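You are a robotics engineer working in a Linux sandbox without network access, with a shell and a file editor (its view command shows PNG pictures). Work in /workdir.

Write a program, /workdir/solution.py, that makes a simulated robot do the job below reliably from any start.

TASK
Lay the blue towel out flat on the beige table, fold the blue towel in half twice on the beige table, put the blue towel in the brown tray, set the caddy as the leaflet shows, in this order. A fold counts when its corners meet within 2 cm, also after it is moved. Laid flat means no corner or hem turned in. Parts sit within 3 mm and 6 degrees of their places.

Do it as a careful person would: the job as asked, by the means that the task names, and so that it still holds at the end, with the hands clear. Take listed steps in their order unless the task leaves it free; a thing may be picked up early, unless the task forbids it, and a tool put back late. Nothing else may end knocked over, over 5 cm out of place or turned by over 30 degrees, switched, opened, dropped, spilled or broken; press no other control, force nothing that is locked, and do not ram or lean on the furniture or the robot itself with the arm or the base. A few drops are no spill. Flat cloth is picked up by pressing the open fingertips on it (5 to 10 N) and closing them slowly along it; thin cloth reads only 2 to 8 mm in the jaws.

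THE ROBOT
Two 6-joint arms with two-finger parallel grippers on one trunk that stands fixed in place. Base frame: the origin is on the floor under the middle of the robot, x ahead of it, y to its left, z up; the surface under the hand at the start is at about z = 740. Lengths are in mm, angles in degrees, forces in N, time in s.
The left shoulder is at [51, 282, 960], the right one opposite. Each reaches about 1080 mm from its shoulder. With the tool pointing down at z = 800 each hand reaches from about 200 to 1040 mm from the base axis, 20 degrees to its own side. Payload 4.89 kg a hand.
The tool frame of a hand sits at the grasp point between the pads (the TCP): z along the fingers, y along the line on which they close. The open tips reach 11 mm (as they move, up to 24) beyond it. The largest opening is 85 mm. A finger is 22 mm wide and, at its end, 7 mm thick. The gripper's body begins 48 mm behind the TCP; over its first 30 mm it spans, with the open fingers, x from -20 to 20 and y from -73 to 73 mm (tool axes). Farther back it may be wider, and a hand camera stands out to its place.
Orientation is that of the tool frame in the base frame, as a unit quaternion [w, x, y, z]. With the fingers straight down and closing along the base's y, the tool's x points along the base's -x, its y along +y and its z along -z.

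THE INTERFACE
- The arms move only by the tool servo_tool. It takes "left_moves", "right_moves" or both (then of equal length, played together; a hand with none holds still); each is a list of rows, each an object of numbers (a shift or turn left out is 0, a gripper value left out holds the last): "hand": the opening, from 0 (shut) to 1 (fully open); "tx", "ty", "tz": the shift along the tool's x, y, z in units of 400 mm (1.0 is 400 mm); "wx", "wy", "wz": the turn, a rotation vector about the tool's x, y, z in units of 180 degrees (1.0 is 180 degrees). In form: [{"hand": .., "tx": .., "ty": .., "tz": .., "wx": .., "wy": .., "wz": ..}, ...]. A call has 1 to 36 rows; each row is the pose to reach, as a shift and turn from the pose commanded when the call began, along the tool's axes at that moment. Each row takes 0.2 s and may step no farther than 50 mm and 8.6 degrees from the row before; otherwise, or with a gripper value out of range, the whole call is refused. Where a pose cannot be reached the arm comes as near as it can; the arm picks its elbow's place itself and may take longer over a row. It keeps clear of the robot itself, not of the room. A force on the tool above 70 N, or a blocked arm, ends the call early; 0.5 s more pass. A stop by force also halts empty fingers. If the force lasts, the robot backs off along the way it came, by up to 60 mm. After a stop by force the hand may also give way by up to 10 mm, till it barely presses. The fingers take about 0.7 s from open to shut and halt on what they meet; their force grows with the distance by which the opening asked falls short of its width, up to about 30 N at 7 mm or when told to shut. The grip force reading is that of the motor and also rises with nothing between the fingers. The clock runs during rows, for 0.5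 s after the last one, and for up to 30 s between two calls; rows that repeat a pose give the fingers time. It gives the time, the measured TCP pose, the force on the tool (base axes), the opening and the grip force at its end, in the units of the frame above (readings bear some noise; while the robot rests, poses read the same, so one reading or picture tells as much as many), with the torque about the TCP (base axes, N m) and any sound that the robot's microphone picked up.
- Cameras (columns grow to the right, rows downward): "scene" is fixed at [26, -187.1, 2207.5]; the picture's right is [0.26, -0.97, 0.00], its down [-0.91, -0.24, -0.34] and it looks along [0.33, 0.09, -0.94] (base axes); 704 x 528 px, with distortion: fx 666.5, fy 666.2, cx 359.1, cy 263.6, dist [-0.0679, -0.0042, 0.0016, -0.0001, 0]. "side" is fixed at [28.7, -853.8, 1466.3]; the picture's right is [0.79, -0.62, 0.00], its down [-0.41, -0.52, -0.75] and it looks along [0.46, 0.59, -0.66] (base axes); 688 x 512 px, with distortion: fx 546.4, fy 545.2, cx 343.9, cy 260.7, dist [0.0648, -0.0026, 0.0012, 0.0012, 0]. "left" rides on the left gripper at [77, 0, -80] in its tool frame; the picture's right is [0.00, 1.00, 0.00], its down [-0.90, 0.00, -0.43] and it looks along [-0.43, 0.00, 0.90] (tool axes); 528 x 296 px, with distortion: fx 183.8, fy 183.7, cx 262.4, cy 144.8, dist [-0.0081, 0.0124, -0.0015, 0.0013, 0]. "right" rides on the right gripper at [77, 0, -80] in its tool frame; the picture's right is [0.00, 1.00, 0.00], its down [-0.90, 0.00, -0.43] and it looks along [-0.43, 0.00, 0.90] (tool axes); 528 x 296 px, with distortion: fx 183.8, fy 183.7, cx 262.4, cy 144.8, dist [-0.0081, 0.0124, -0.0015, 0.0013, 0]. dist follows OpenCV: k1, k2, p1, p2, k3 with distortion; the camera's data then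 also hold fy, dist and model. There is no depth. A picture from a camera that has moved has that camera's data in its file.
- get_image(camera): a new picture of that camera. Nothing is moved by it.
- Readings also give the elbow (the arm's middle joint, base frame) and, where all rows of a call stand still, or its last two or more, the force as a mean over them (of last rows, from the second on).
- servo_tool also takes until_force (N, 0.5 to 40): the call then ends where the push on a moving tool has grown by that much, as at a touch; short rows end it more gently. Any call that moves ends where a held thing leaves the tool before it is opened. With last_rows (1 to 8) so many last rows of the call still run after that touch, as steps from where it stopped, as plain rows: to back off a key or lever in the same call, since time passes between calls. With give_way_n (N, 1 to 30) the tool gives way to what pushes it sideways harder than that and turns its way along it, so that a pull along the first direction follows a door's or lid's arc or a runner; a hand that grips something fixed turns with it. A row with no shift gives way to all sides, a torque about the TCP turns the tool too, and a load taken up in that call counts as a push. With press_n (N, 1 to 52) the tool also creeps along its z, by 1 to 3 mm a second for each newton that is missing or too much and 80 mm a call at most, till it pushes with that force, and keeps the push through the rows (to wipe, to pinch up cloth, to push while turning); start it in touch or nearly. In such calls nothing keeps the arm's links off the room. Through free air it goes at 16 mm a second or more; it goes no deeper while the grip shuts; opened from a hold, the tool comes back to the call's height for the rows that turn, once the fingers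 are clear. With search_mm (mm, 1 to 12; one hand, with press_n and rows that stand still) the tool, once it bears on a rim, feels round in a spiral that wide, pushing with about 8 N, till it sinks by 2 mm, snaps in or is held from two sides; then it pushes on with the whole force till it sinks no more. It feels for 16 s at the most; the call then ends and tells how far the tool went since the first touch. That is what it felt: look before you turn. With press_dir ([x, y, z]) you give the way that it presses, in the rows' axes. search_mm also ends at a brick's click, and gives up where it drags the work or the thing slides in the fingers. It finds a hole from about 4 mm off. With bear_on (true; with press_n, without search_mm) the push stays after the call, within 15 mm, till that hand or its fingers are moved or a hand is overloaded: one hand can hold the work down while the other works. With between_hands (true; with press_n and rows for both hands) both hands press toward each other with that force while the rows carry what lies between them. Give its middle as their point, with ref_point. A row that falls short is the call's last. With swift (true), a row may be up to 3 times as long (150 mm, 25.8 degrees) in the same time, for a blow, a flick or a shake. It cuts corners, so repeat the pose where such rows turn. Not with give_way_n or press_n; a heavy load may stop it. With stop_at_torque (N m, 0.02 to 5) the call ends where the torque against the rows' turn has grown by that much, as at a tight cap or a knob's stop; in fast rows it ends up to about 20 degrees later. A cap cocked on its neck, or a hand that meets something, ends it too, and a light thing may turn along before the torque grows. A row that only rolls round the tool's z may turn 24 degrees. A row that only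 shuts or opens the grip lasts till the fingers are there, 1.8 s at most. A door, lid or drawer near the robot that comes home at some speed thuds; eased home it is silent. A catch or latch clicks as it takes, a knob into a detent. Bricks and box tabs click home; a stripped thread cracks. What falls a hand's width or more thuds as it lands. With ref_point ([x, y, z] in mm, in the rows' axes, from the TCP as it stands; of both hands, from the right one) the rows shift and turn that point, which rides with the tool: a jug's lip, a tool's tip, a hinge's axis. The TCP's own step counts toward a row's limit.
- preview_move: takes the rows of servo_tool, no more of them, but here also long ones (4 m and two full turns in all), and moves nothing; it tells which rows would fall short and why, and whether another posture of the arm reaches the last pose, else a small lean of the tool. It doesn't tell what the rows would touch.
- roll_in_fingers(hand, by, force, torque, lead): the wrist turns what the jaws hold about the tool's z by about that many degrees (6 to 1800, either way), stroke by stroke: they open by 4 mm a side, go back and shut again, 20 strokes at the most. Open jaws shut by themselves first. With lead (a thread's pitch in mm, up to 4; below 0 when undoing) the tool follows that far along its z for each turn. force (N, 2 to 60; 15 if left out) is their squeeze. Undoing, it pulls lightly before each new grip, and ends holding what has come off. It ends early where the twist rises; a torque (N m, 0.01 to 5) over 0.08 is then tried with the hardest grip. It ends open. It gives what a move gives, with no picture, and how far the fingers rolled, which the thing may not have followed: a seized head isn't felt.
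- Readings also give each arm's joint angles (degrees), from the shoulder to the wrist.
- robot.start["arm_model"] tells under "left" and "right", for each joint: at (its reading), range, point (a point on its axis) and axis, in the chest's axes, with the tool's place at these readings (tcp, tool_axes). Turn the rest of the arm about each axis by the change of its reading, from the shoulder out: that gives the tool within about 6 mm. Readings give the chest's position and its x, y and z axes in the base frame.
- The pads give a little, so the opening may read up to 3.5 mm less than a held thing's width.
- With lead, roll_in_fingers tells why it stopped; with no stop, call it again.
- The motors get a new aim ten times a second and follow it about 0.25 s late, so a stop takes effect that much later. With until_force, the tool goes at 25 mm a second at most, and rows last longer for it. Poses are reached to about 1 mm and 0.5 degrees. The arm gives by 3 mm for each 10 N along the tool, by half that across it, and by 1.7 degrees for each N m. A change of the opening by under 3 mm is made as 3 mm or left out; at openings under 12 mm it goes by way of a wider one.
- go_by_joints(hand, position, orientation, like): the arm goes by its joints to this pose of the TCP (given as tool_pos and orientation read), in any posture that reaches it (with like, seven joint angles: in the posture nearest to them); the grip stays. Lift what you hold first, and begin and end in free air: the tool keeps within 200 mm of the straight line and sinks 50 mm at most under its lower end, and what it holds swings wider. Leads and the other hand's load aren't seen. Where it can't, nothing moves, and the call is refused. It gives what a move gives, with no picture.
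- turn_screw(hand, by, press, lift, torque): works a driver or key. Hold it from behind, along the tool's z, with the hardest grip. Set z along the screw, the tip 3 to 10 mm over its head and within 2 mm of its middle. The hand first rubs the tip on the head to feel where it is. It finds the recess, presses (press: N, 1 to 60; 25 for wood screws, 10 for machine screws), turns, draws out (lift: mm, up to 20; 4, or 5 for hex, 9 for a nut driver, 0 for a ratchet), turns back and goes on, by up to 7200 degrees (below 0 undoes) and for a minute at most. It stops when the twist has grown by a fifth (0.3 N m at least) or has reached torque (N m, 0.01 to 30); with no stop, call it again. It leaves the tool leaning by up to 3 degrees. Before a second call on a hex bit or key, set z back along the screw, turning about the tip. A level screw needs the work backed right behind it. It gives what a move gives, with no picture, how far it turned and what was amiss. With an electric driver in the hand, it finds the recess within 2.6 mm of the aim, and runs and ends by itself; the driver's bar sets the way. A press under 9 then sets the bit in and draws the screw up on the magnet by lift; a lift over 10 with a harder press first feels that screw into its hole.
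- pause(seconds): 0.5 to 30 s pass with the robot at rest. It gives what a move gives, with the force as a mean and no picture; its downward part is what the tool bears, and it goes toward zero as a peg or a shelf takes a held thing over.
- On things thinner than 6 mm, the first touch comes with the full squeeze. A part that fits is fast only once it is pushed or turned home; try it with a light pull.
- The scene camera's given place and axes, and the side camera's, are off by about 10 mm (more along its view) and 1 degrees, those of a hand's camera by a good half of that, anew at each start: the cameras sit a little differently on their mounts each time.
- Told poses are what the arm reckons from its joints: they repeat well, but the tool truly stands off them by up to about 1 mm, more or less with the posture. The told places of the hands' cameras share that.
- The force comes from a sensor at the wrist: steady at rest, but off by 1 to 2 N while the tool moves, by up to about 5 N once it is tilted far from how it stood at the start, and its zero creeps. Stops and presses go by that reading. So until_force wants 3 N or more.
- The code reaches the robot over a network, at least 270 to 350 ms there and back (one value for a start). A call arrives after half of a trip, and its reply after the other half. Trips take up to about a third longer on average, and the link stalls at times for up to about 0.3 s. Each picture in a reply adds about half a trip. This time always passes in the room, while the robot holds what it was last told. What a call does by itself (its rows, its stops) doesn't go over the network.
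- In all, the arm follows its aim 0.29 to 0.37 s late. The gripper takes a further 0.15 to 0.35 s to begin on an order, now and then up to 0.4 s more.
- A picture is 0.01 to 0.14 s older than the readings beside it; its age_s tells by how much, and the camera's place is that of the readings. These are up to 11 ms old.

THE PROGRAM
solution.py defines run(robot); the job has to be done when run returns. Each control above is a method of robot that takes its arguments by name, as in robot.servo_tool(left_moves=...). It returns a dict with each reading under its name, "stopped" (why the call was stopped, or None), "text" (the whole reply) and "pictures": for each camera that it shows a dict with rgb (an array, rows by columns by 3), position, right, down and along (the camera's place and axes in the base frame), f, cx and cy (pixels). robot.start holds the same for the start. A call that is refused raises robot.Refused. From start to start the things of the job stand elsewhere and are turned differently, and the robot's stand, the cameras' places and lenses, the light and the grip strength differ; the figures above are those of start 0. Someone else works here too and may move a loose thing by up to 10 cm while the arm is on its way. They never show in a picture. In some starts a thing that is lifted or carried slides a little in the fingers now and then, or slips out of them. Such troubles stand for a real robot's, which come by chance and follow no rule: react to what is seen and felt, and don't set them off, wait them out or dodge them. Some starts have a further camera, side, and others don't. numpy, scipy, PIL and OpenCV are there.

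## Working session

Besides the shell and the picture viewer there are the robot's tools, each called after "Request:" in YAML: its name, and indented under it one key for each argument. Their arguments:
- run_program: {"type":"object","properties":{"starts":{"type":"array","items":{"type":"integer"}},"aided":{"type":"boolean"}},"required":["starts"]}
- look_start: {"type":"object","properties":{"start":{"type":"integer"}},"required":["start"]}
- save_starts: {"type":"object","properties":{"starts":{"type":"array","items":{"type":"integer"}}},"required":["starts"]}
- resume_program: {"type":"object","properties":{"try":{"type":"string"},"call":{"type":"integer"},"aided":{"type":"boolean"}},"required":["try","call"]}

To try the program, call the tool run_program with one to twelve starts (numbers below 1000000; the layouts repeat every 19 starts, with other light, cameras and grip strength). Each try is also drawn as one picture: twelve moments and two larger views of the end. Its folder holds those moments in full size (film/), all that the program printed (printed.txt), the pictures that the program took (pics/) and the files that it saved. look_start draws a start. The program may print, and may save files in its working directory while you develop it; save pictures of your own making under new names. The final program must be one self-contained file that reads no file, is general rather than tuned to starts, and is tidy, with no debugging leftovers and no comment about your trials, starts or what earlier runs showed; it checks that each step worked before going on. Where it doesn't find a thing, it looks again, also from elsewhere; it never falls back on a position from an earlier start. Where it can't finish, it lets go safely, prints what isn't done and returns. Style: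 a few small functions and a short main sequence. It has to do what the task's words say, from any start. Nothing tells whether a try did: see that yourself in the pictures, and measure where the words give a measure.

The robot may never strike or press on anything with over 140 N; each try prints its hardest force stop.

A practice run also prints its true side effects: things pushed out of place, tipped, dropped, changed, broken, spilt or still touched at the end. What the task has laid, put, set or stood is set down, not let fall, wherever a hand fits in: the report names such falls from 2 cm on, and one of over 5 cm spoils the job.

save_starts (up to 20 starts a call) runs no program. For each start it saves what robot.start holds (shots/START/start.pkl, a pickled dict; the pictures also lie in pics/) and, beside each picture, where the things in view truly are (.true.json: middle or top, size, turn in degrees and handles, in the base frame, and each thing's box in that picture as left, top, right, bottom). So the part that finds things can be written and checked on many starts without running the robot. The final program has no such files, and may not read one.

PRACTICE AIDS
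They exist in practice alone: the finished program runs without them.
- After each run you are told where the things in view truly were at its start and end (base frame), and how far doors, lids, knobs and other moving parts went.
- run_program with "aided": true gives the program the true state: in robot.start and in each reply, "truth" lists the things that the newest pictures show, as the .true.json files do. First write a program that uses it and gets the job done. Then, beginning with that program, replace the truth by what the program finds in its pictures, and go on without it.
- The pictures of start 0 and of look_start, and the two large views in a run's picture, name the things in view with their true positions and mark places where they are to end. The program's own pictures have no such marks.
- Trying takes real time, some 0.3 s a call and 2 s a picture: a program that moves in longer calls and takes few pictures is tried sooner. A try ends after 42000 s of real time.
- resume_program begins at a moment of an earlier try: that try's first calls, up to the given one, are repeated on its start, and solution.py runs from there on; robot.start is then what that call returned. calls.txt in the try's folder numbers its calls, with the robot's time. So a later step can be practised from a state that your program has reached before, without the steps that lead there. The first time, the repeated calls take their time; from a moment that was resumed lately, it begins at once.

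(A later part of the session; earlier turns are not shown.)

```bash
cd /workdir; cat src/base.py src/view.py
```

```text
import contextlib
import copy
import itertools
import math
from collections import namedtuple

import cv2
import numpy as np
from scipy import ndimage, optimize
from scipy.spatial.transform import Rotation

HANDS = ("left", "right")
SIDE = {"left": 1, "right": -1}
OTHER = {"left": "right", "right": "left"}
ARM_BASE = {"left": np.array([60.0, 420.0]), "right": np.array([60.0, -420.0])}
UP = np.array([0.0, 0.0, 1.0])
TABLE_Z = 740.0
OPEN = 85.0
NEAREST = 285.0


class Trouble(Exception):
    """A step that could not be done."""


# ---------------------------------------------------------------- geometry

def size(v):
    return float(np.linalg.norm(v))


def unit(v):
    return np.asarray(v, float) / max(size(v), 1e-9)


def at(xy, z):
    return np.array([xy[0], xy[1], z], float)


def lifted(places, z):
    return np.concatenate([places, np.full_like(places[..., :1], z)], -1)


def heading(v):
    return math.degrees(math.atan2(v[1], v[0]))


def along(angle):
    return np.array([math.cos(math.radians(angle)), math.sin(math.radians(angle))])


def across(v):
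    return np.array([-v[1], v[0]])


def wrap(angle, period=360.0):
    return (angle + period / 2) % period - period / 2


def rotation(degrees):
    return Rotation.from_rotvec(np.radians(degrees)).as_matrix()


def tool_axes(yaw, lean):
    """Fingers down, turned by yaw, then swung so that the tips lean along the level vector lean (degrees)."""
    return rotation([lean[1], -lean[0], 0]) @ rotation(UP * yaw) @ np.diag([-1.0, 1.0, -1.0])


def tip_reach(width):
    """How far the fingertips stand beyond the TCP at this opening."""
    return 24.0 - 57.15 + math.sqrt(57.15 ** 2 - (width / 2 - 5.5) ** 2)


def bearing(hand, point):
    return heading(np.asarray(point[:2]) - ARM_BASE[hand])


def distance(hand, point):
    return size(np.asarray(point[:2]) - ARM_BASE[hand])


def lean_to_reach(hand, point):
    """The least lean with which the arm reaches this point: outward if it is far, inward if it is very near."""
    if distance(hand, point) < NEAREST:
        return along(bearing(hand, point)) * math.degrees((distance(hand, point) - NEAREST) / 242)
    for lean in range(0, 76, 3):
        cos, sin = along(lean)
        out = math.sqrt(max((distance(hand, point) - 242 * sin) ** 2 - 127 ** 2, 0)) - 100 * cos
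        if math.hypot(out, point[2] + 242 * cos - 100 * sin - 960) < 795:
            break
    return along(bearing(hand, point)) * lean


# ---------------------------------------------------------------- motion

Pose = namedtuple("Pose", "pos yaw lean width", defaults=(None,) * 4)


class Rig:
    """The robot, moved by poses in the base frame. A pose's fields left as None keep their value."""

    def __init__(self, robot):
        self.robot = robot
        self.state = dict(robot.start)
        self.aim = {h: Pose(yaw=0.0, width=OPEN) for h in HANDS}
        self.aim = {h: self.commanded(h) for h in HANDS}

    def position(self, hand):
        return np.array(self.state[hand + "_tool_pos"], float)

    def axes(self, hand):
        return Rotation.from_quat(np.roll(self.state[hand + "_orientation"], -1)).as_matrix()

    def width(self, hand):
        return self.state[hand + "_gripper_width"]

    def force(self, hand):
        return np.array(self.state[hand + "_contact_force"], float)

    def commanded(self, hand):
        """The pose that the motors aim at: the measured one, less what the arm gives under load."""
        axes, last = self.axes(hand), self.aim[hand]
        push = axes.T @ self.force(hand)
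        give = axes @ (push * (0.15, 0.15, 0.3)) * (size(push) > 3)
        lean = unit(axes[:2, 2]) * math.degrees(math.atan2(size(axes[:2, 2]), -axes[2, 2]))
        yaw = heading(rotation([-lean[1], lean[0], 0]) @ -axes[:, 0])
        return Pose(self.position(hand) - give, last.yaw + wrap(yaw - last.yaw), lean, last.width)

    def legs(self, hand, poses):
        chain = [self.aim[hand]]
        for pose in poses:
            chain.append(Pose(*(old if new is None else np.array(new, float) for old, new in zip(chain[-1], pose))))
        return list(zip(chain, chain[1:]))

    def rows(self, hand, steps):
        origin, axes = self.commanded(hand).pos, self.axes(hand)
        rows = []
        for step in steps:
            shift = axes.T @ (step.pos - origin) / 400
            spin = Rotation.from_matrix(axes.T @ tool_axes(step.yaw, step.lean)).as_rotvec() / math.pi
            values = [*shift, *spin, np.clip(step.width / OPEN, 0, 1)]
            rows.append(dict(zip(("tx", "ty", "tz", "wx", "wy", "wz", "hand"), map(float, values))))
        return rows

    def move(self, paths, speed=210.0, jaw_speed=500.0, hold=0, **options):
        """Take the hands through their lists of poses together. Returns why they fell short, or None."""
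        legs = {h: self.legs(h, poses) for h, poses in paths.items()}
        counts = [max(row_count(a, b, speed, jaw_speed) for a, b in group) for group in zip(*legs.values())]
        steps = {h: [Pose(*(x + (y - x) * k / n for x, y in zip(a, b))) for (a, b), n in zip(legs[h], counts) for k in range(1, n + 1)]
                 for h in legs}
        for first in range(0, sum(counts) + hold, 36):
            part = {h: (s + s[-1:] * hold)[first:first + 36] for h, s in steps.items()}
            self.state.update(self.robot.servo_tool(**{h + "_moves": self.rows(h, s) for h, s in part.items()}, **options))
            why = self.settle({h: s[-1] for h, s in part.items()}, "press_n" in options)
            if why:
                return why
        return None

    def settle(self, goals, pressed):
        """Note where the hands stand after a call, and tell why if that is not at their goals."""
        why = self.state["stopped"]
        for hand in HANDS:
            goal = self.aim[hand] = goals.get(hand, self.aim[hand])
            true = self.commanded(hand)
            short = size(true.pos - goal.pos) > 7 or size([true.yaw - goal.yaw, *(true.lean - goal.lean)]) > 3
            if short or hand in goals and (pressed or self.state["stopped"]):
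                self.aim[hand] = true._replace(yaw=wrap(true.yaw))
            if short and hand in goals and not pressed:
                why = why or f"the {hand} arm fell short"
        return why

    def reach(self, paths, **options):
        """Move through free air, where falling short is a trouble."""
        why = self.move(paths, **options)
        if why:
            raise Trouble(why)

    def go(self, hand, pos=None, yaw=None, lean=None, width=None, **options):
        return self.move({hand: [Pose(pos, yaw, lean, width)]}, **options)

    def picture(self, camera):
        self.state.update(self.robot.get_image(camera=camera))
        return self.state["pictures"][camera]


def row_count(a, b, speed, jaw_speed):
    swing = size([b.yaw - a.yaw, size(b.lean - a.lean)])
    return max(1, math.ceil(max(size(b.pos - a.pos) / speed, swing / 36, abs(b.width - a.width) / jaw_speed) / 0.2 - 1e-6))


# ---------------------------------------------------------------- pictures

# Colours as log(red / green) and log(blue / green), counted from the table's own beige.
TINTS = [("beige", 0, 0), ("white", -0.055, 0.10), ("white", -0.09, 0.19), ("teal", -0.24, 0.11), ("teal", -0.45, 0.16),
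         ("brown", 0.21, -0.14), ("brown", 0.18, 0), ("pink", 0.18, 0.19), ("blue", -0.30, 0.40), ("blue", -0.55, 0.58)]


def paint(rgb):
    """A mask for each colour of the job's things. The blur round teal and blue things doesn't count as white."""
    light = np.log(cv2.GaussianBlur(rgb.astype(np.float32), (0, 0), 0.8) + 2)
    tint = light[..., ::2] - light[..., 1:2]
    weight = np.exp(-(((tint - (0.12, -0.26)) / (0.14, 0.10)) ** 2).sum(-1) + light[..., 1])
    counts = np.histogram2d(*tint.reshape(-1, 2).T, 100, [(-0.5, 0.5)] * 2, weights=weight.ravel())[0]
    peak = np.array(np.unravel_index(ndimage.gaussian_filter(counts, 1).argmax(), counts.shape)) / 100 - 0.495
    table = np.abs(tint - peak).max(-1) < 0.03
    tint -= tint[table].mean(0)
    nearest = np.argmin([(tint[..., 0] - a) ** 2 + (tint[..., 1] - b) ** 2 for _, a, b in TINTS], 0)
    shade = light.max(-1) - np.median(light[table].max(-1))
    masks = {name: np.isin(nearest, [k for k, t in enumerate(TINTS) if t[0] == name]) for name, _, _ in TINTS}
    masks = {name: mask & (shade > (-0.9 if name in ("beige", "white", "pink") else -1.7)) for name, mask in masks.items()}
    masks["white"] &= ~ndimage.binary_dilation(ndimage.binary_opening(masks["teal"] | masks["blue"]), iterations=3)
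    return masks


class Chart:
    """A level square of the room as a picture: rows run along x, columns along y."""

    def __init__(self, centre, half, step):
        self.corner, self.step = np.asarray(centre[:2], float) - half, step
        self.grid = self.place(np.moveaxis(np.indices((int(2 * half / step) + 1,) * 2), 0, -1))

    def place(self, cells):
        return self.corner + np.asarray(cells) * self.step

    def cell(self, places):
        return (np.asarray(places)[..., :2] - self.corner) / self.step

    def read(self, image, places):
        return sample(image, self.cell(places)[..., ::-1])

    def outline(self, mask):
        rims = cv2.findContours(mask.astype(np.uint8), cv2.RETR_EXTERNAL, cv2.CHAIN_APPROX_NONE)[0]
        return self.place(max(rims, key=len)[:, 0, ::-1])


def sample(image, pixels):
    """The image's values at these (column, row) places; 0 outside it."""
    return ndimage.map_coordinates(image, np.moveaxis(pixels, -1, 0)[::-1], output=float, order=1)


class View:
    """A picture with its camera, to go between pixels and the base frame. For a hand's camera, jaws is the opening."""

    def __init__(self, picture, jaws=None):
        self.rgb = picture["rgb"]
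        self.masks, self.distances = paint(self.rgb), {}
        self.clear = np.pad(np.ones(np.subtract(self.rgb.shape[:2], 6), np.float32), 3)
        if jaws is not None:
            finger = int(268 - 0.62 * jaws)
            self.clear[160:, :finger] = self.clear[160:, -finger:] = self.clear[280:] = 0
        self.origin = np.array(picture["position"], float)
        self.axes = Rotation.from_matrix(np.array([picture[k] for k in ("right", "down", "along")]).T).as_matrix()
        self.lens = np.array([[picture["f"], 0, picture["cx"]], [0, picture.get("fy", picture["f"]), picture["cy"]], [0, 0, 1.0]])
        self.dist = np.array(picture.get("dist", np.zeros(5)), float)

    def mounted(self, error):
        """This view with the camera shifted (mm) and turned (degrees) along its own axes."""
        view = copy.copy(self)
        view.origin, view.axes = self.origin + self.axes @ error[:3], self.axes @ rotation(error[3:])
        return view

    def pixels(self, points):
        q = (np.asarray(points, float) - self.origin) @ self.axes
        depth = np.maximum(q[..., 2], 1e-3)
        x, y = np.clip(q[..., 0] / depth, -1.8, 1.8), np.clip(q[..., 1] / depth, -1.8, 1.8)
        k1, k2, p1, p2, k3 = self.dist
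        r2 = x * x + y * y
        radial = 1 + r2 * (k1 + r2 * (k2 + r2 * k3))
        u = x * radial + 2 * p1 * x * y + p2 * (r2 + 2 * x * x)
        v = y * radial + p1 * (r2 + 2 * y * y) + 2 * p2 * x * y
        return np.stack([u, v], -1) * np.diag(self.lens)[:2] + self.lens[:2, 2]

    def rays(self, pixels):
        flat = cv2.undistortPoints(np.asarray(pixels, float).reshape(-1, 1, 2), self.lens, self.dist)[:, 0]
        rays = np.c_[flat, np.ones(len(flat))] @ self.axes.T
        return rays / np.linalg.norm(rays, axis=1, keepdims=True)

    def on_level(self, pixels, z):
        rays = self.rays(pixels)
        return (self.origin + rays * ((z - self.origin[2]) / np.minimum(rays[:, 2:], -0.01)))[:, :2]

    def plan(self, image, chart, z):
        """What this image shows of the chart's places at height z."""
        return sample(image * self.clear, self.pixels(lifted(chart.grid, z)))

    def edges(self, colour):
        """Each pixel's distance from the patches of this colour, below 0 within them."""
        if colour not in self.distances:
            mask = ndimage.binary_fill_holes(cv2.medianBlur(self.masks[colour].astype(np.uint8), 3))
            signed = np.where(mask, 0.5 - ndimage.distance_transform_edt(mask), ndimage.distance_transform_edt(~mask) - 0.5)
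            self.distances[colour] = cv2.GaussianBlur(signed, (0, 0), 0.8)
        return self.distances[colour]
```

```bash
cd /workdir; cat src/shapes.py src/room.py
```

```text
# ---------------------------------------------------------------- rigid things

def ring(length, width, radius, z):
    """A rounded rectangle at height z, its length along x."""
    angles = np.radians(np.arange(4)[:, None] * 90 + np.linspace(0, 90, 9))
    corners = np.array([(1, 1), (-1, 1), (-1, -1), (1, -1)])[:, None] * (length / 2 - radius, width / 2 - radius)
    return lifted((corners + radius * np.stack([np.cos(angles), np.sin(angles)], -1)).reshape(-1, 2), z)


class Shape:
    """A thing's colour and its hull, as rings (length, width, corner radius, height) above its foot."""

    def __init__(self, name, colour, *rings):
        self.name, self.colour = name, colour
        self.points = np.concatenate([ring(*r) for r in rings])
        self.length, self.width, _, self.height = np.max(rings, 0)
        self.round = self.length == self.width


MUG = Shape("mug", "white", (54, 54, 27, 2), (56, 56, 28, 20), (56, 56, 28, 88))
JAR = Shape("bud jar", "teal", (45, 45, 22.5, 2), (48, 48, 24, 40), (48, 48, 24, 70))
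LID = Shape("jar lid", "brown", (48, 48, 24, 7), (48, 48, 24, 12.5), (15, 15, 7.5, 29))
DISH = Shape("soap dish", "white", (85, 55, 17, 4), (88, 58, 19, 22))
SOAP = Shape("soap", "pink", (63, 33, 12, 0), (73, 43, 18, 7), (73, 43, 18, 20), (63, 33, 12, 24))
CADDY = Shape("caddy", "brown", (234, 110, 1, 0), (234, 110, 1, 18))
TRAY = Shape("tray", "brown", (310, 220, 10, 5), (310, 220, 10, 35))
MUG_SEAT, JAR_SEAT, DISH_SEAT = 77.5, 0.0, -77.0
RIM = 100


def posed(points, pose, foot):
    cos, sin = along(pose[2])
    return points @ np.array([[cos, sin, 0], [-sin, cos, 0], [0, 0, 1]]) + at(pose, foot)


def silhouette(view, shape, pose, foot):
    """The points of a shape that make its outline in this view, as far as the view is clear."""
    pixels = view.pixels(posed(shape.points, pose, foot))
    hull = cv2.convexHull(pixels.astype(np.float32), returnPoints=False)[:, 0]
    hull = np.r_[hull, hull[0]]
    run = np.r_[0, np.cumsum(np.linalg.norm(np.diff(pixels[hull], axis=0), axis=1))]
    points = np.stack([np.interp(np.linspace(0, run[-1], RIM, endpoint=False), run, c) for c in shape.points[hull].T], -1)
    return points[sample(view.clear, view.pixels(posed(points, pose, foot))) > 0.99]


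def misfit(view, shape, points, pose, foot):
    """By how many pixels these outline points miss the edge of the thing's colour; pose[3] allows for blur."""
    return sample(view.edges(shape.colour), view.pixels(posed(points, pose, foot))) - pose[3]


def best_fit(residuals_for, values):
    """Robust least squares from coarse to fine; the outlines are renewed for each round."""
    for scale in (4.0, 1.5, 0.7):
        values = optimize.least_squares(residuals_for(values), values, loss="cauchy", f_scale=scale, max_nfev=25, xtol=1e-5).x
    return values


def fit(view, shape, guess, foot):
    """The pose (x, y, turn) near the guess that suits the picture best, and the blur that goes with it."""
    def residuals_for(start):
        points = silhouette(view, shape, start, foot)
        return lambda pose: np.r_[(pose - [*start[:3], 0]) * (0.02, 0.02, 0.02, 0.8), misfit(view, shape, points, pose, foot)]
    return best_fit(residuals_for, np.array([*guess[:3], 0.0]))


def agreement(view, shape, pose, foot):
    """The share of the thing's outline that the view bears out."""
    gaps = misfit(view, shape, silhouette(view, shape, pose, foot), pose, foot)
    inside = covered(view, shape, pose, foot) * view.clear > 0
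    likely = abs(pose[3]) < 2.5 and np.sum(view.masks[shape.colour] & inside) > 0.25 * inside.sum()
    return np.sum(np.abs(gaps) < 1.2) / RIM * likely


def covered(view, shape, pose, foot):
    """The pixels that a thing would cover."""
    hull = cv2.convexHull(view.pixels(posed(shape.points, pose, foot)).round().astype(np.int32))
    return cv2.fillConvexPoly(np.zeros(view.clear.shape, np.uint8), hull, 1)


def blobs(view, shape, foot):
    """Rough poses of the patches that have the thing's colour and about its size."""
    labels = ndimage.label(view.edges(shape.colour) < -1)[0]
    for label in np.flatnonzero(np.bincount(labels.ravel())[1:] > 30) + 1:
        pixels = np.argwhere(labels == label)[:, ::-1]
        middle, sides, turn = cv2.minAreaRect(view.on_level(pixels, foot + shape.height / 2).astype(np.float32))
        guess = np.array([*middle, turn + 90 * (sides[0] < sides[1])])
        if 0.4 < len(pixels) / (covered(view, shape, guess, foot).sum() + 1) < 1.6:
            yield guess


def spot(views, shape, near, within, foot=TABLE_Z, least=0.65):
    """Search views for a thing near a pose. Returns its pose, or None."""
    poses = [fit(view, shape, guess, foot) for view in views for guess in [near, *blobs(view, shape, foot)]
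             if size(guess[:2] - near[:2]) < within]
    shares = [sorted(agreement(view, shape, pose, foot) for view in views)[-3:] for pose in poses]
    best = np.argmax(np.sum(shares, 1))
    spot.share = shares[best]
    if max(shares[best]) < least:
        return None
    return at(poses[best], near[2] + wrap(poses[best][2] - near[2], 180))


def is_gone(view, shape, pose, foot):
    """Whether bare table shows where the thing should be."""
    inside = cv2.erode(covered(view, shape, pose, foot), np.ones((5, 5))) * view.clear > 0
    return np.sum(inside & view.masks["beige"]) > 0.2 * inside.sum()


def facing_the_mug(view, caddy):
    """The caddy's pose with its x toward the mug's recess: the rims of the recesses are dark."""
    def rim_light(pose):
        rim = ring(DISH.width, DISH.length, 19, CADDY.height) + (DISH_SEAT, 0, 0)
        light = view.rgb.mean(-1)
        return np.mean(sample(ndimage.grey_opening(-light, 9) + light, view.pixels(posed(rim, pose, TABLE_Z))))
    return min((caddy, caddy + (0, 0, 180)), key=rim_light)


def mount_error(views, shape, guess):
    """How a hand camera truly sits: the shift and turn with which all its views agree on a thing. None if they don't."""
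    def residuals_for(start):
        rims = [silhouette(view.mounted(start[:6]), shape, start[6:], TABLE_Z) for view in views]
        return lambda x: np.concatenate([x[:6] / (6, 6, 6, 0.6, 0.6, 0.6), (x - start) * 0.02] + [
            misfit(view.mounted(x[:6]), shape, rim, x[6:], TABLE_Z) for view, rim in zip(views, rims)])
    values = best_fit(residuals_for, np.r_[np.zeros(6), guess, 0])
    mount_error.info = np.mean(np.abs(residuals_for(values)(values)) < 1), values[9]
    return values[:6] if np.mean(np.abs(residuals_for(values)(values)) < 1) > 0.8 else None


# ---------------------------------------------------------------- the room

TRAVEL_Z = 900.0
TOWEL_WIDTH, TOWEL_LENGTH = 270.0, 455.0
PARTS = (MUG, JAR, LID, DISH, SOAP)


def stance(hand, place, z, yaw=None, width=None):
    return Pose(at(place, z), yaw, lean_to_reach(hand, at(place, z)), width)


def in_reach(hand, place, least=360, most=780):
    return ARM_BASE[hand] + along(bearing(hand, place)) * np.clip(distance(hand, place), least, most)


def table_corners(view):
    """The least and the greatest x and y of the table top in a view."""
    chart = Chart((700, 0), 1100, 5.0)
    top = ndimage.binary_opening(view.plan(view.masks["beige"], chart, TABLE_Z) > 0.5, iterations=4)
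    labels = ndimage.label(ndimage.binary_dilation(top, iterations=10))[0]
    if top.sum() < 4000:
        raise Trouble("the table is not in view")
    return np.percentile(chart.grid[top & (labels == np.bincount(labels[top]).argmax())], [0.3, 99.7], axis=0)


class Room:
    """The robot and what it has found out about the table."""

    def __init__(self, robot):
        self.rig = Rig(robot)
        self.mounts = {hand: np.zeros(6) for hand in HANDS}
        self.poses, self.feet = {}, dict.fromkeys((CADDY, TRAY, *PARTS), TABLE_Z)
        self.table = self.zone = self.hem_corner = None

    def look(self, hand):
        return View(self.rig.picture(hand), self.rig.width(hand)).mounted(self.mounts[hand])

    def travel(self, hand, place, z, yaw=None, width=None):
        """Take an empty hand over the things on the table to a new place."""
        here = self.rig.aim[hand].pos
        path = [Pose(at(here, TRAVEL_Z))] * int(here[2] < TRAVEL_Z - 10)
        path += [stance(hand, place, max(z, TRAVEL_Z), yaw, width)] + [stance(hand, place, z)] * int(z < TRAVEL_Z)
        self.rig.reach({hand: path}, hold=1)

    def look_from(self, hand, place, z, yaw=0.0):
        self.travel(hand, place, z, yaw, OPEN)
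        return self.look(hand)

    def nearer_hand(self, *places):
        return min(HANDS, key=lambda hand: max(distance(hand, place) for place in places))

    def post(self, hand):
        """Where a hand overlooks its own side of the table."""
        return in_reach(hand, (self.table[0, 0] + 170, self.table[:, 1].mean() + SIDE[hand] * 380))

    def stand_by(self, hand):
        """Take a hand out of the other one's way."""
        place = in_reach(hand, (430, self.table[:, 1].mean() + SIDE[hand] * 530), 330)
        if size(self.rig.aim[hand].pos - at(place, 1050)) > 20:
            self.travel(hand, place, 1050, 0.0)

    def overviews(self, hand):
        """Views of this hand's side of the table, from one place after another."""
        for shift, yaw in (((0, 0), 0), ((60, 210), 0), ((-40, -150), -30), ((100, -260), 0), ((40, 60), 30)):
            yield self.look_from(hand, in_reach(hand, self.post(hand) + np.multiply(shift, (1, SIDE[hand]))), 1100, yaw * SIDE[hand])

    def search(self, hand, shape):
        """Look for a thing all over the table."""
        views = []
        for view in self.overviews(hand):
            views.append(view)
            least = 0.85 if shape in PARTS and len(views) < 4 else 0.55
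            pose = spot(views, shape, self.poses.get(shape, at(self.post(hand), 0)), 700, self.feet[shape], least)
            if pose is not None:
                return pose
        raise Trouble(f"the {shape.name} is not to be found")

    def locate(self, hand, shape, yaw, z=TRAVEL_Z):
        """Find a thing's exact pose from above it, and search for it if it is no longer there."""
        for _ in range(4):
            old = self.poses[shape]
            pose = spot([self.look_from(hand, old, z, yaw)], shape, old, 160, self.feet[shape])
            self.poses[shape] = self.search(hand, shape) if pose is None else pose
            if pose is not None and size(pose[:2] - old[:2]) < 25:
                return pose
        raise Trouble(f"the {shape.name} is not clearly seen")

    def calibrate(self, hand, shape, z):
        """Find a thing and, by looking at it from all round, how the hand's camera sits."""
        for _ in range(3):
            pose = self.poses[shape] = self.search(hand, shape)
            views = [self.look(hand)]
            for yaw, rise, lean in ((-70, 0, 0), (-25, 110, 18), (20, 0, 0), (75, 50, 0)):
                place = pose[:2] + along(yaw) * (20 - 5 * lean)
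                self.rig.move({hand: [Pose(at(place, z + rise), yaw, lean_to_reach(hand, at(place, z + rise)) + along(yaw) * lean)]}, hold=1)
                views.append(self.look(hand))
            error = mount_error(views, shape, pose)
            if error is not None:
                self.mounts[hand] = error
                return [view.mounted(error) for view in views]
        raise Trouble(f"the {hand} camera's views of the {shape.name} disagree")


def footprint(room, shape):
    return posed(shape.points, room.poses[shape], 0)[:, :2]


def gap_to(room, shape, place):
    """How far a place is from a thing; below 0 within it."""
    return -cv2.pointPolygonTest(cv2.convexHull(footprint(room, shape).astype(np.float32)), tuple(map(float, place)), True)


def survey(room):
    """Find the table and everything on it, and choose where the towel is to lie."""
    room.table = table_corners(View(room.rig.picture("scene")))
    room.rig.move({hand: [Pose(at(room.rig.aim[hand].pos, 1100)), stance(hand, room.post(hand), 1100)] for hand in HANDS})
    views = room.calibrate("right", TRAY, 990)
    room.poses[TRAY] = spot(views, TRAY, room.poses[TRAY], 50, least=0)
    room.stand_by("right")
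    views = room.calibrate("left", CADDY, 910)
    room.poses[CADDY] = facing_the_mug(views[3], spot(views, CADDY, room.poses[CADDY], 50, least=0))
    views += itertools.islice(room.overviews("left"), 3)
    for shape in PARTS:
        pose = spot(views, shape, at(room.post("left"), 0), 600)
        room.poses[shape] = room.search("left", shape) if pose is None else pose
    edge = table_corners(room.look_from("left", in_reach("left", room.post("left") - (110, 60)), 1100))
    room.table[0, 0], room.table[1, 1] = edge[0, 0], edge[1, 1]
    room.zone = towel_zone(room)


def nearest_x(y, half):
    """How near to the robot both hands get, fingers down, this far to either side of y."""
    return max(ARM_BASE[h][0] + math.sqrt(max(NEAREST ** 2 - (y + SIDE[h] * half - ARM_BASE[h][1]) ** 2, 0)) for h in HANDS)


def towel_zone(room):
    """The middle of the flat towel: between tray and caddy, and as near the robot as the arms can work."""
    y = (footprint(room, TRAY)[:, 1].max() + footprint(room, CADDY)[:, 1].min()) / 2 + 8
    return np.array([max(room.table[0, 0] + 45, nearest_x(y, 200) - 30) + TOWEL_WIDTH / 2, y])
```

```bash
cd /workdir; cat src/cloth.py src/towel.py
```

```text
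# ---------------------------------------------------------------- seeing the towel

# A pointed place of the towel's outline: where it is, which way the cloth lies, and the share of cloth around it.
Tip = namedtuple("Tip", "place inward share")


class Cloth:
    """The towel on the table, as one view shows it."""

    def __init__(self, room, view, z=TABLE_Z + 4):
        self.view, self.z, self.chart = view, z, Chart(room.zone, 620, 2.0)
        on_table = np.all((self.chart.grid > room.table[0] - 60) & (self.chart.grid < room.table[1] - 10), -1)
        labels = ndimage.label((view.plan(view.masks["blue"], self.chart, z) > 0.5) & on_table)[0]
        if np.count_nonzero(labels) < 300:
            raise Trouble("the towel is not in view")
        self.mask = ndimage.binary_fill_holes(labels == np.bincount(labels[labels > 0]).argmax())
        self.points, self.outline = self.chart.grid[self.mask], self.chart.outline(self.mask)
        self.margin = ndimage.distance_transform_edt(view.plan(view.clear, self.chart, z) > 0.99) * self.chart.step
        self.whole = self.margin[self.mask].min() > 5
        self.middle = (self.points.min(0) + self.points.max(0)) / 2
        self.spread = len(self.points) * self.chart.step ** 2 / (TOWEL_WIDTH * TOWEL_LENGTH)

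    def tips(self, bluntest=0.38):
        disc = cv2.getStructuringElement(cv2.MORPH_ELLIPSE, (27, 27))
        shares = self.chart.read(cv2.filter2D(self.mask.astype(float), -1, disc / disc.sum()), self.outline)
        shares += np.arange(len(shares)) * 1e-9
        pointed = (shares == ndimage.minimum_filter1d(shares, 41, mode="wrap")) & (shares < bluntest)
        pointed &= self.chart.read(self.margin, self.outline) > 20
        return [Tip(place, unit(self.points[np.linalg.norm(self.points - place, axis=1) < 50].mean(0) - place), share)
                for place, share in zip(self.outline[pointed], shares[pointed])]

    def tip_near(self, place):
        """The tip nearest to a place, or else the nearest place of the outline."""
        for places in ([tip.place for tip in self.tips(0.41)], self.outline):
            nearest = min(places, key=lambda other: size(other - place), default=place + 99)
            if size(nearest - place) < 35:
                return nearest
        raise Trouble("the towel is no longer where it was")

    def box(self):
        """The corners of the least rectangle round the towel (near and far, each right and left) and its sides."""
        box = cv2.minAreaRect(self.outline.astype(np.float32))
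        corners = cv2.boxPoints(box)
        right, left = (pair[pair[:, 0].argsort()] for pair in corners[corners[:, 1].argsort()].reshape(2, 2, 2))
        return np.stack([right, left], 1), np.sort(box[1]) + self.chart.step

    def fill(self):
        """The share of its box that the towel covers."""
        return self.spread * TOWEL_WIDTH * TOWEL_LENGTH / self.box()[1].prod()

    def corner(self, place, inwards):
        """The square corner that just holds the layers near a place; inwards are the two ways along its sides."""
        rim = self.outline[np.linalg.norm(self.outline - place, axis=1) < 45]
        if len(rim) < 15:
            raise Trouble("the towel shows no corner where one should be")
        return np.linalg.solve(inwards, np.percentile(rim @ np.transpose(inwards), 4, axis=0))

    def corners(self):
        """The towel's own corners, in the order of its box's."""
        box = self.box()[0]
        return np.array([[self.corner(box[i, k], sides_from(box, i, k)) for k in (0, 1)] for i in (0, 1)])

    def edge_share(self, a, b):
        """How much of the way between two places shows a hem, as outline or as a dark line."""
        light = np.log(cv2.GaussianBlur(self.view.rgb[..., 2].astype(np.float32), (0, 0), 0.7) + 2)
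        dark = self.view.plan(ndimage.grey_closing(light, 7) - light, self.chart, self.z)
        rim = ndimage.binary_dilation(self.mask, iterations=2) & ~ndimage.binary_erosion(self.mask, iterations=2)
        line = np.maximum(ndimage.maximum_filter(np.clip(dark / 0.15, 0, 1), 3) * self.mask, rim)
        s, offsets = np.linspace(0.05, 0.95, 60)[:, None, None], np.arange(-40, 41, 2.0)[:, None]
        total = np.zeros(len(offsets))
        for row in self.chart.read(line, a + (b - a) * s + across(unit(b - a)) * offsets):
            total = ndimage.maximum_filter1d(total, 3) + row
        return total.max() / len(s)


def sides_from(corners, i, k):
    """The ways from one corner along the towel's length and along its width."""
    return np.array([unit(corners[i, 1 - k] - corners[i, k]), unit(corners[1 - i, k] - corners[i, k])])


def see_towel(room, place, z, thickness=4):
    """Look at the whole towel from above, with the other hand out of the way."""
    hand = room.nearer_hand(place)
    room.stand_by(OTHER[hand])
    for height in (z, z + 80, 1200, 1250):
        cloth = Cloth(room, room.look_from(hand, place, height), TABLE_Z + thickness)
        if cloth.whole:
            break
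        place = cloth.middle
    return cloth


def lies_flat(cloth):
    """Whether the towel shows its full size, with all four corners and no hem turned in."""
    box, sides = cloth.box()
    gaps = [min((size(tip.place - corner) for tip in cloth.tips(0.40)), default=np.inf) for corner in box.reshape(4, 2)]
    print("FLAT?", sides, "%.3f" % cloth.spread, np.round(gaps), [round(t.share, 2) for t in cloth.tips(0.42)])
    return cloth.spread > 0.97 and max(gaps) < 30


# ---------------------------------------------------------------- handling the towel

# How far inside the cloth's edge the inner finger stands for lifting, and the outer one outside it.
LIFT_DEPTH, OVERREACH = 42.0, 13.0
LAY_Z = TABLE_Z + 34
LAYER, MAX_TILT = 3.3, 24.0


def has_cloth(rig, hand):
    return rig.aim[hand].width < 1 and rig.width(hand) > 1.5


def haul(rig, paths, speed=150, **options):
    """Move hands that hold the towel through their lists of poses."""
    why = rig.move(paths, speed=speed, **options)
    if not all(has_cloth(rig, hand) for hand in paths):
        raise Trouble("the towel slipped out of the fingers")
    if why and "until_force" not in options:
        raise Trouble(why)


def clearance(room, place):
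    """How far a place is from the tray's wall, from the other things and from the table's front edge."""
    return min(abs(gap_to(room, TRAY, place) + 4) - 4, place[0] - room.table[0, 0] + 10,
               *(gap_to(room, shape, place) for shape in (CADDY, *PARTS)))


def can_pinch(room, hand, place, inward):
    """Whether the fingers get down on both sides of this place of the towel's edge."""
    fingers = place + np.outer(np.linspace(-OVERREACH - 4, LIFT_DEPTH + 4, 4), inward)
    return min(clearance(room, finger) for finger in fingers) > 13 and NEAREST - 30 < distance(hand, fingers.mean(0)) < 940


def pinch_yaw(inward, turn=0.0):
    """The yaw with which the jaws close along a direction, and which allows a later turn."""
    return min(wrap(heading(inward) + np.array([90, -90])), key=lambda yaw: max(abs(yaw), abs(yaw + turn)))


def fingertip_at(hand, point, side, width, tilt):
    """The pose that has the tip of the finger on this side at a point, with the fingers leaning by tilt."""
    lean = tilt + lean_to_reach(hand, point + at(-4.2 * tilt, 24))
    return Pose(point - rotation([lean[1], -lean[0], 0]) @ at(side * width / 2, -tip_reach(width)), None, lean, width)


def astride(hand, place, inward, width, thickness):
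    """The pose with the inner fingertip on a place of the cloth, and the outer one on the table beside it."""
    tilt = inward * min(math.degrees(thickness / (width + 7)), MAX_TILT)
    return fingertip_at(hand, at(place, TABLE_Z + thickness), inward, width, tilt)


def grasp_cloth(rig, hand, edge, inward, depth, layers=1):
    """Press the open fingertips down astride the cloth's edge, and draw the outer one up to the inner one."""
    first, *rest = (astride(hand, edge + inward * depth, inward, width, layers * LAYER)
                    for width in np.linspace(depth + OVERREACH, 6 + 6 * layers, 4))
    rig.reach({hand: [first._replace(pos=at(first.pos, 850)), Pose(first.pos + UP * 32)]})
    rig.go(hand, first.pos - UP * 12, speed=50, until_force=4)
    say(rig, "touch %.1f" % (rig.position(hand)[2] - first.pos[2]), [hand])
    rest = [pose._replace(pos=pose.pos + rig.aim[hand].pos - first.pos) for pose in rest]
    rig.move({hand: [*rest, Pose(width=0)]}, speed=22, press_n=7)
    rig.go(hand, rig.position(hand) + UP * 12, speed=60)
    say(rig, "shut", [hand])
    if has_cloth(rig, hand) and rig.state[hand + "_grasp_force"] < 12:
        rig.move({hand: [Pose(width=3.3), Pose(width=0)]})
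        say(rig, "again", [hand])
    peek(rig, "shut", hand)
    return has_cloth(rig, hand)


def pinch(room, hand, place, inward, yaw=None, depth=LIFT_DEPTH, layers=1, find=None):
    """Look closely at the towel's edge, and pinch it at the tip there, or at the place that find picks."""
    if not can_pinch(room, hand, place, inward):
        raise Trouble("there is no room for the fingers at the towel's edge")
    for _ in range(3):
        cloth = Cloth(room, room.look_from(hand, place, TRAVEL_Z, pinch_yaw(inward) if yaw is None else yaw), TABLE_Z + layers * LAYER)
        place = find(cloth) if find else cloth.tip_near(place)
        if grasp_cloth(room.rig, hand, place, inward, depth, layers):
            return place
        let_go(room.rig, {hand: -inward / 2})
        layers = max(layers, 1)
    raise Trouble("the fingers catch no cloth")


def let_go(rig, strokes):
    """Open the hands and stroke what they held outward, so that it falls flat."""
    rig.move({hand: [Pose(width=max(30, rig.width(hand) + 22))] for hand in strokes}, hold=1)
    rig.move({hand: [stance(hand, rig.aim[hand].pos[:2] + way * 40, rig.aim[hand].pos[2] + rise) for rise in (12, 90)]
              for hand, way in strokes.items()}, speed=120)


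def draw(room, hand, way):
    """Hoist the towel in one hand, and draw it along the table toward that hand's side through a list of (y, z)."""
    here = room.rig.aim[hand].pos
    lane = [stance(hand, in_reach(hand, room.zone + (-45, SIDE[hand] * y), 300, 960), z, 0) for y, z in way]
    haul(room.rig, {hand: [stance(hand, here, max(here[2], 900)), *lane]}, speed=180)


def lay_down(room, hand):
    """Lay the towel that hangs from one hand lengthwise on the table."""
    room.stand_by(OTHER[hand])
    draw(room, hand, ((-100, 1200), (-230, 1280), (-215, 1170), (0, 1075), (140, 950), (205, LAY_Z + 35)))
    let_go(room.rig, {hand: np.zeros(2)})


def put_down(room):
    """After a mishap: bring what the hands still hold back to the table, and take them away."""
    rig = room.rig
    for hand in sorted(HANDS, key=lambda hand: rig.aim[hand].pos[2]):
        if has_cloth(rig, hand) and rig.aim[hand].pos[2] > 850 and not has_cloth(rig, OTHER[hand]):
            with contextlib.suppress(Trouble):
                lay_down(room, hand)
        rig.go(hand, width=50, hold=2)
    for hand in HANDS:
        with contextlib.suppress(Trouble):
            room.stand_by(hand)


def abreast(middle, span, way, yaws):
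    """Paths for both hands, a span apart to either side of a middle, through a list of (x shift, z)."""
    return {hand: [stance(hand, middle + (x, SIDE[hand] * span / 2), z, yaws[hand]) for x, z in way] for hand in HANDS}


def stretch(room, yaws):
    """Raise the towel between both hands and draw it taut. Returns the hands' span."""
    rig = room.rig
    haul(rig, {hand: [stance(hand, rig.aim[hand].pos, max(rig.aim[hand].pos[2], 850))] for hand in HANDS})
    haul(rig, abreast(room.zone, 350, [(0, 1060)], yaws))
    haul(rig, abreast(room.zone, 560, [(0, 1060)], yaws), until_force=3)
    say(rig, "taut %.0f" % size(rig.position("left") - rig.position("right")))
    peek(rig, "taut")
    return size(rig.position("left") - rig.position("right"))


def lay_out(room, yaws, way=1):
    """Lay the towel down from both hands: flat if they hold a long hem, else doubled, with its corners showing."""
    span = stretch(room, yaws)
    if -70 < span - TOWEL_LENGTH < -15:
        path = [(way * x, z) for x, z in ((-170, 1055), (-130, 975), (70, 800), (110, LAY_Z))]
        haul(room.rig, abreast(room.zone, span - 14, path, yaws))
        let_go(room.rig, {hand: unit((way, SIDE[hand] * 0.8)) for hand in HANDS})
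    else:
        middle, span = room.zone + (0, 32), min(span - 40, 415)
        near = max(-110, nearest_x(middle[1], span / 2) - middle[0])
        haul(room.rig, abreast(middle, span, [(130, 1040), (100, 950), (near + 25, 810), (near, LAY_Z + 5)], yaws))
        let_go(room.rig, {hand: along(SIDE[hand] * 90) for hand in HANDS})


def take_any_tip(room, hand, cloth):
    """Pinch the towel at a sharp tip far from the hand's side, or else where it is broadest."""
    tips = [tip for tip in cloth.tips() if can_pinch(room, hand, tip.place, tip.inward)]
    if tips and room.hem_corner is not None and cloth.fill() > 0.8 and cloth.spread < 0.65:
        tip = min(tips, key=lambda tip: size(tip.place - room.hem_corner))
        print("TIP peel", tip, len(tips))
        pinch(room, hand, tip.place, tip.inward, layers=0)
        return
    if tips:
        tip = min(tips, key=lambda tip: tip.share + SIDE[hand] * tip.place[1] / 2000)
        print("TIP", tip, len(tips))
        pinch(room, hand, tip.place, tip.inward)
        return
    depth = ndimage.distance_transform_edt(cloth.mask)[cloth.mask] * cloth.chart.step
    _, place = max(zip(depth[::20], cloth.points[::20]), key=lambda pair: min(pair[0], clearance(room, pair[1]) - 30))
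    room.travel(hand, place, TRAVEL_Z, 0)
    if not grasp_cloth(room.rig, hand, place - (0, 14), along(90), LIFT_DEPTH):
        raise Trouble("the fingers catch no cloth")


def lay_from_tip(room, cloth):
    """Trail the towel from one hand and take its hindmost corner with the other. Returns whether both laid it down."""
    holder = room.nearer_hand(room.zone)
    taker, side = OTHER[holder], SIDE[holder]
    take_any_tip(room, holder, cloth)
    draw(room, holder, ((-190, 1150), (-230, 1310), (-215, 1275), (255, 1085)))
    peek(room.rig, "trailed")
    trailed = Cloth(room, room.look_from(taker, room.zone + (-45, -side * 100), 950))
    tip = min(trailed.tips(), key=lambda tip: side * tip.place[1], default=None)
    print("TRAILING", tip, tip and size(tip.place - room.rig.position(holder)[:2]))
    if tip is None or size(tip.place - room.rig.position(holder)[:2]) < 210:
        lay_down(room, holder)
        return False
    pinch(room, taker, tip.place, tip.inward)
    lay_out(room, dict.fromkeys(HANDS, 0))
    return True


def long_hem(room, cloth):
    """The two corners, right and left, of a long hem that lies on top; None if there is none to take."""
    hems = []
    for right, left in itertools.combinations(sorted(cloth.tips(), key=lambda tip: tip.place[1]), 2):
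        hem = left.place - right.place
        if -65 < size(hem) - TOWEL_LENGTH < 25 and abs(heading(hem) - 90) < 60:
            free = can_pinch(room, "right", right.place, right.inward) and can_pinch(room, "left", left.place, left.inward)
            shown = cloth.edge_share(right.place, left.place)
            print("HEM", right, left, round(size(hem)), round(shown, 2), free)
            if free and shown > 0.6:
                merit = shown - abs(size(hem) - TOWEL_LENGTH) / 300 - right.share - left.share
                hems.append((merit, {"right": right, "left": left}))
    return max(hems, key=lambda hem: hem[0], default=(0, None))[1]


def lay_from_hem(room, cloth, hem):
    """Lift the towel by the corners of a long hem, and draw it out flat behind them."""
    edge = hem["left"].place - hem["right"].place
    turn = 90 - heading(edge)
    for hand in HANDS:
        pinch(room, hand, hem[hand].place, hem[hand].inward, pinch_yaw(hem[hand].inward, turn))
    way = np.sign((cloth.points.mean(0) - hem["left"].place) @ across(edge))
    lay_out(room, {hand: room.rig.aim[hand].yaw + turn for hand in HANDS}, way)


def lay_flat(room):
    """Spread the towel till it is seen to lie flat and free. Returns its corners."""
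    doubled = False
    for _ in range(ATTEMPTS):
        try:
            cloth = see_towel(room, room.zone, 1120)
            if lies_flat(cloth) and min(clearance(room, corner) for corner in cloth.corners().reshape(4, 2)) > 3:
                return cloth.corners()
            hem, doubled = long_hem(room, cloth) if doubled or cloth.spread > 0.75 else None, False
            if hem:
                lay_from_hem(room, cloth, hem)
            else:
                doubled = lay_from_tip(room, cloth)
        except Trouble:
            put_down(room)
    raise Trouble("the towel could not be laid flat")
ATTEMPTS = 10
```

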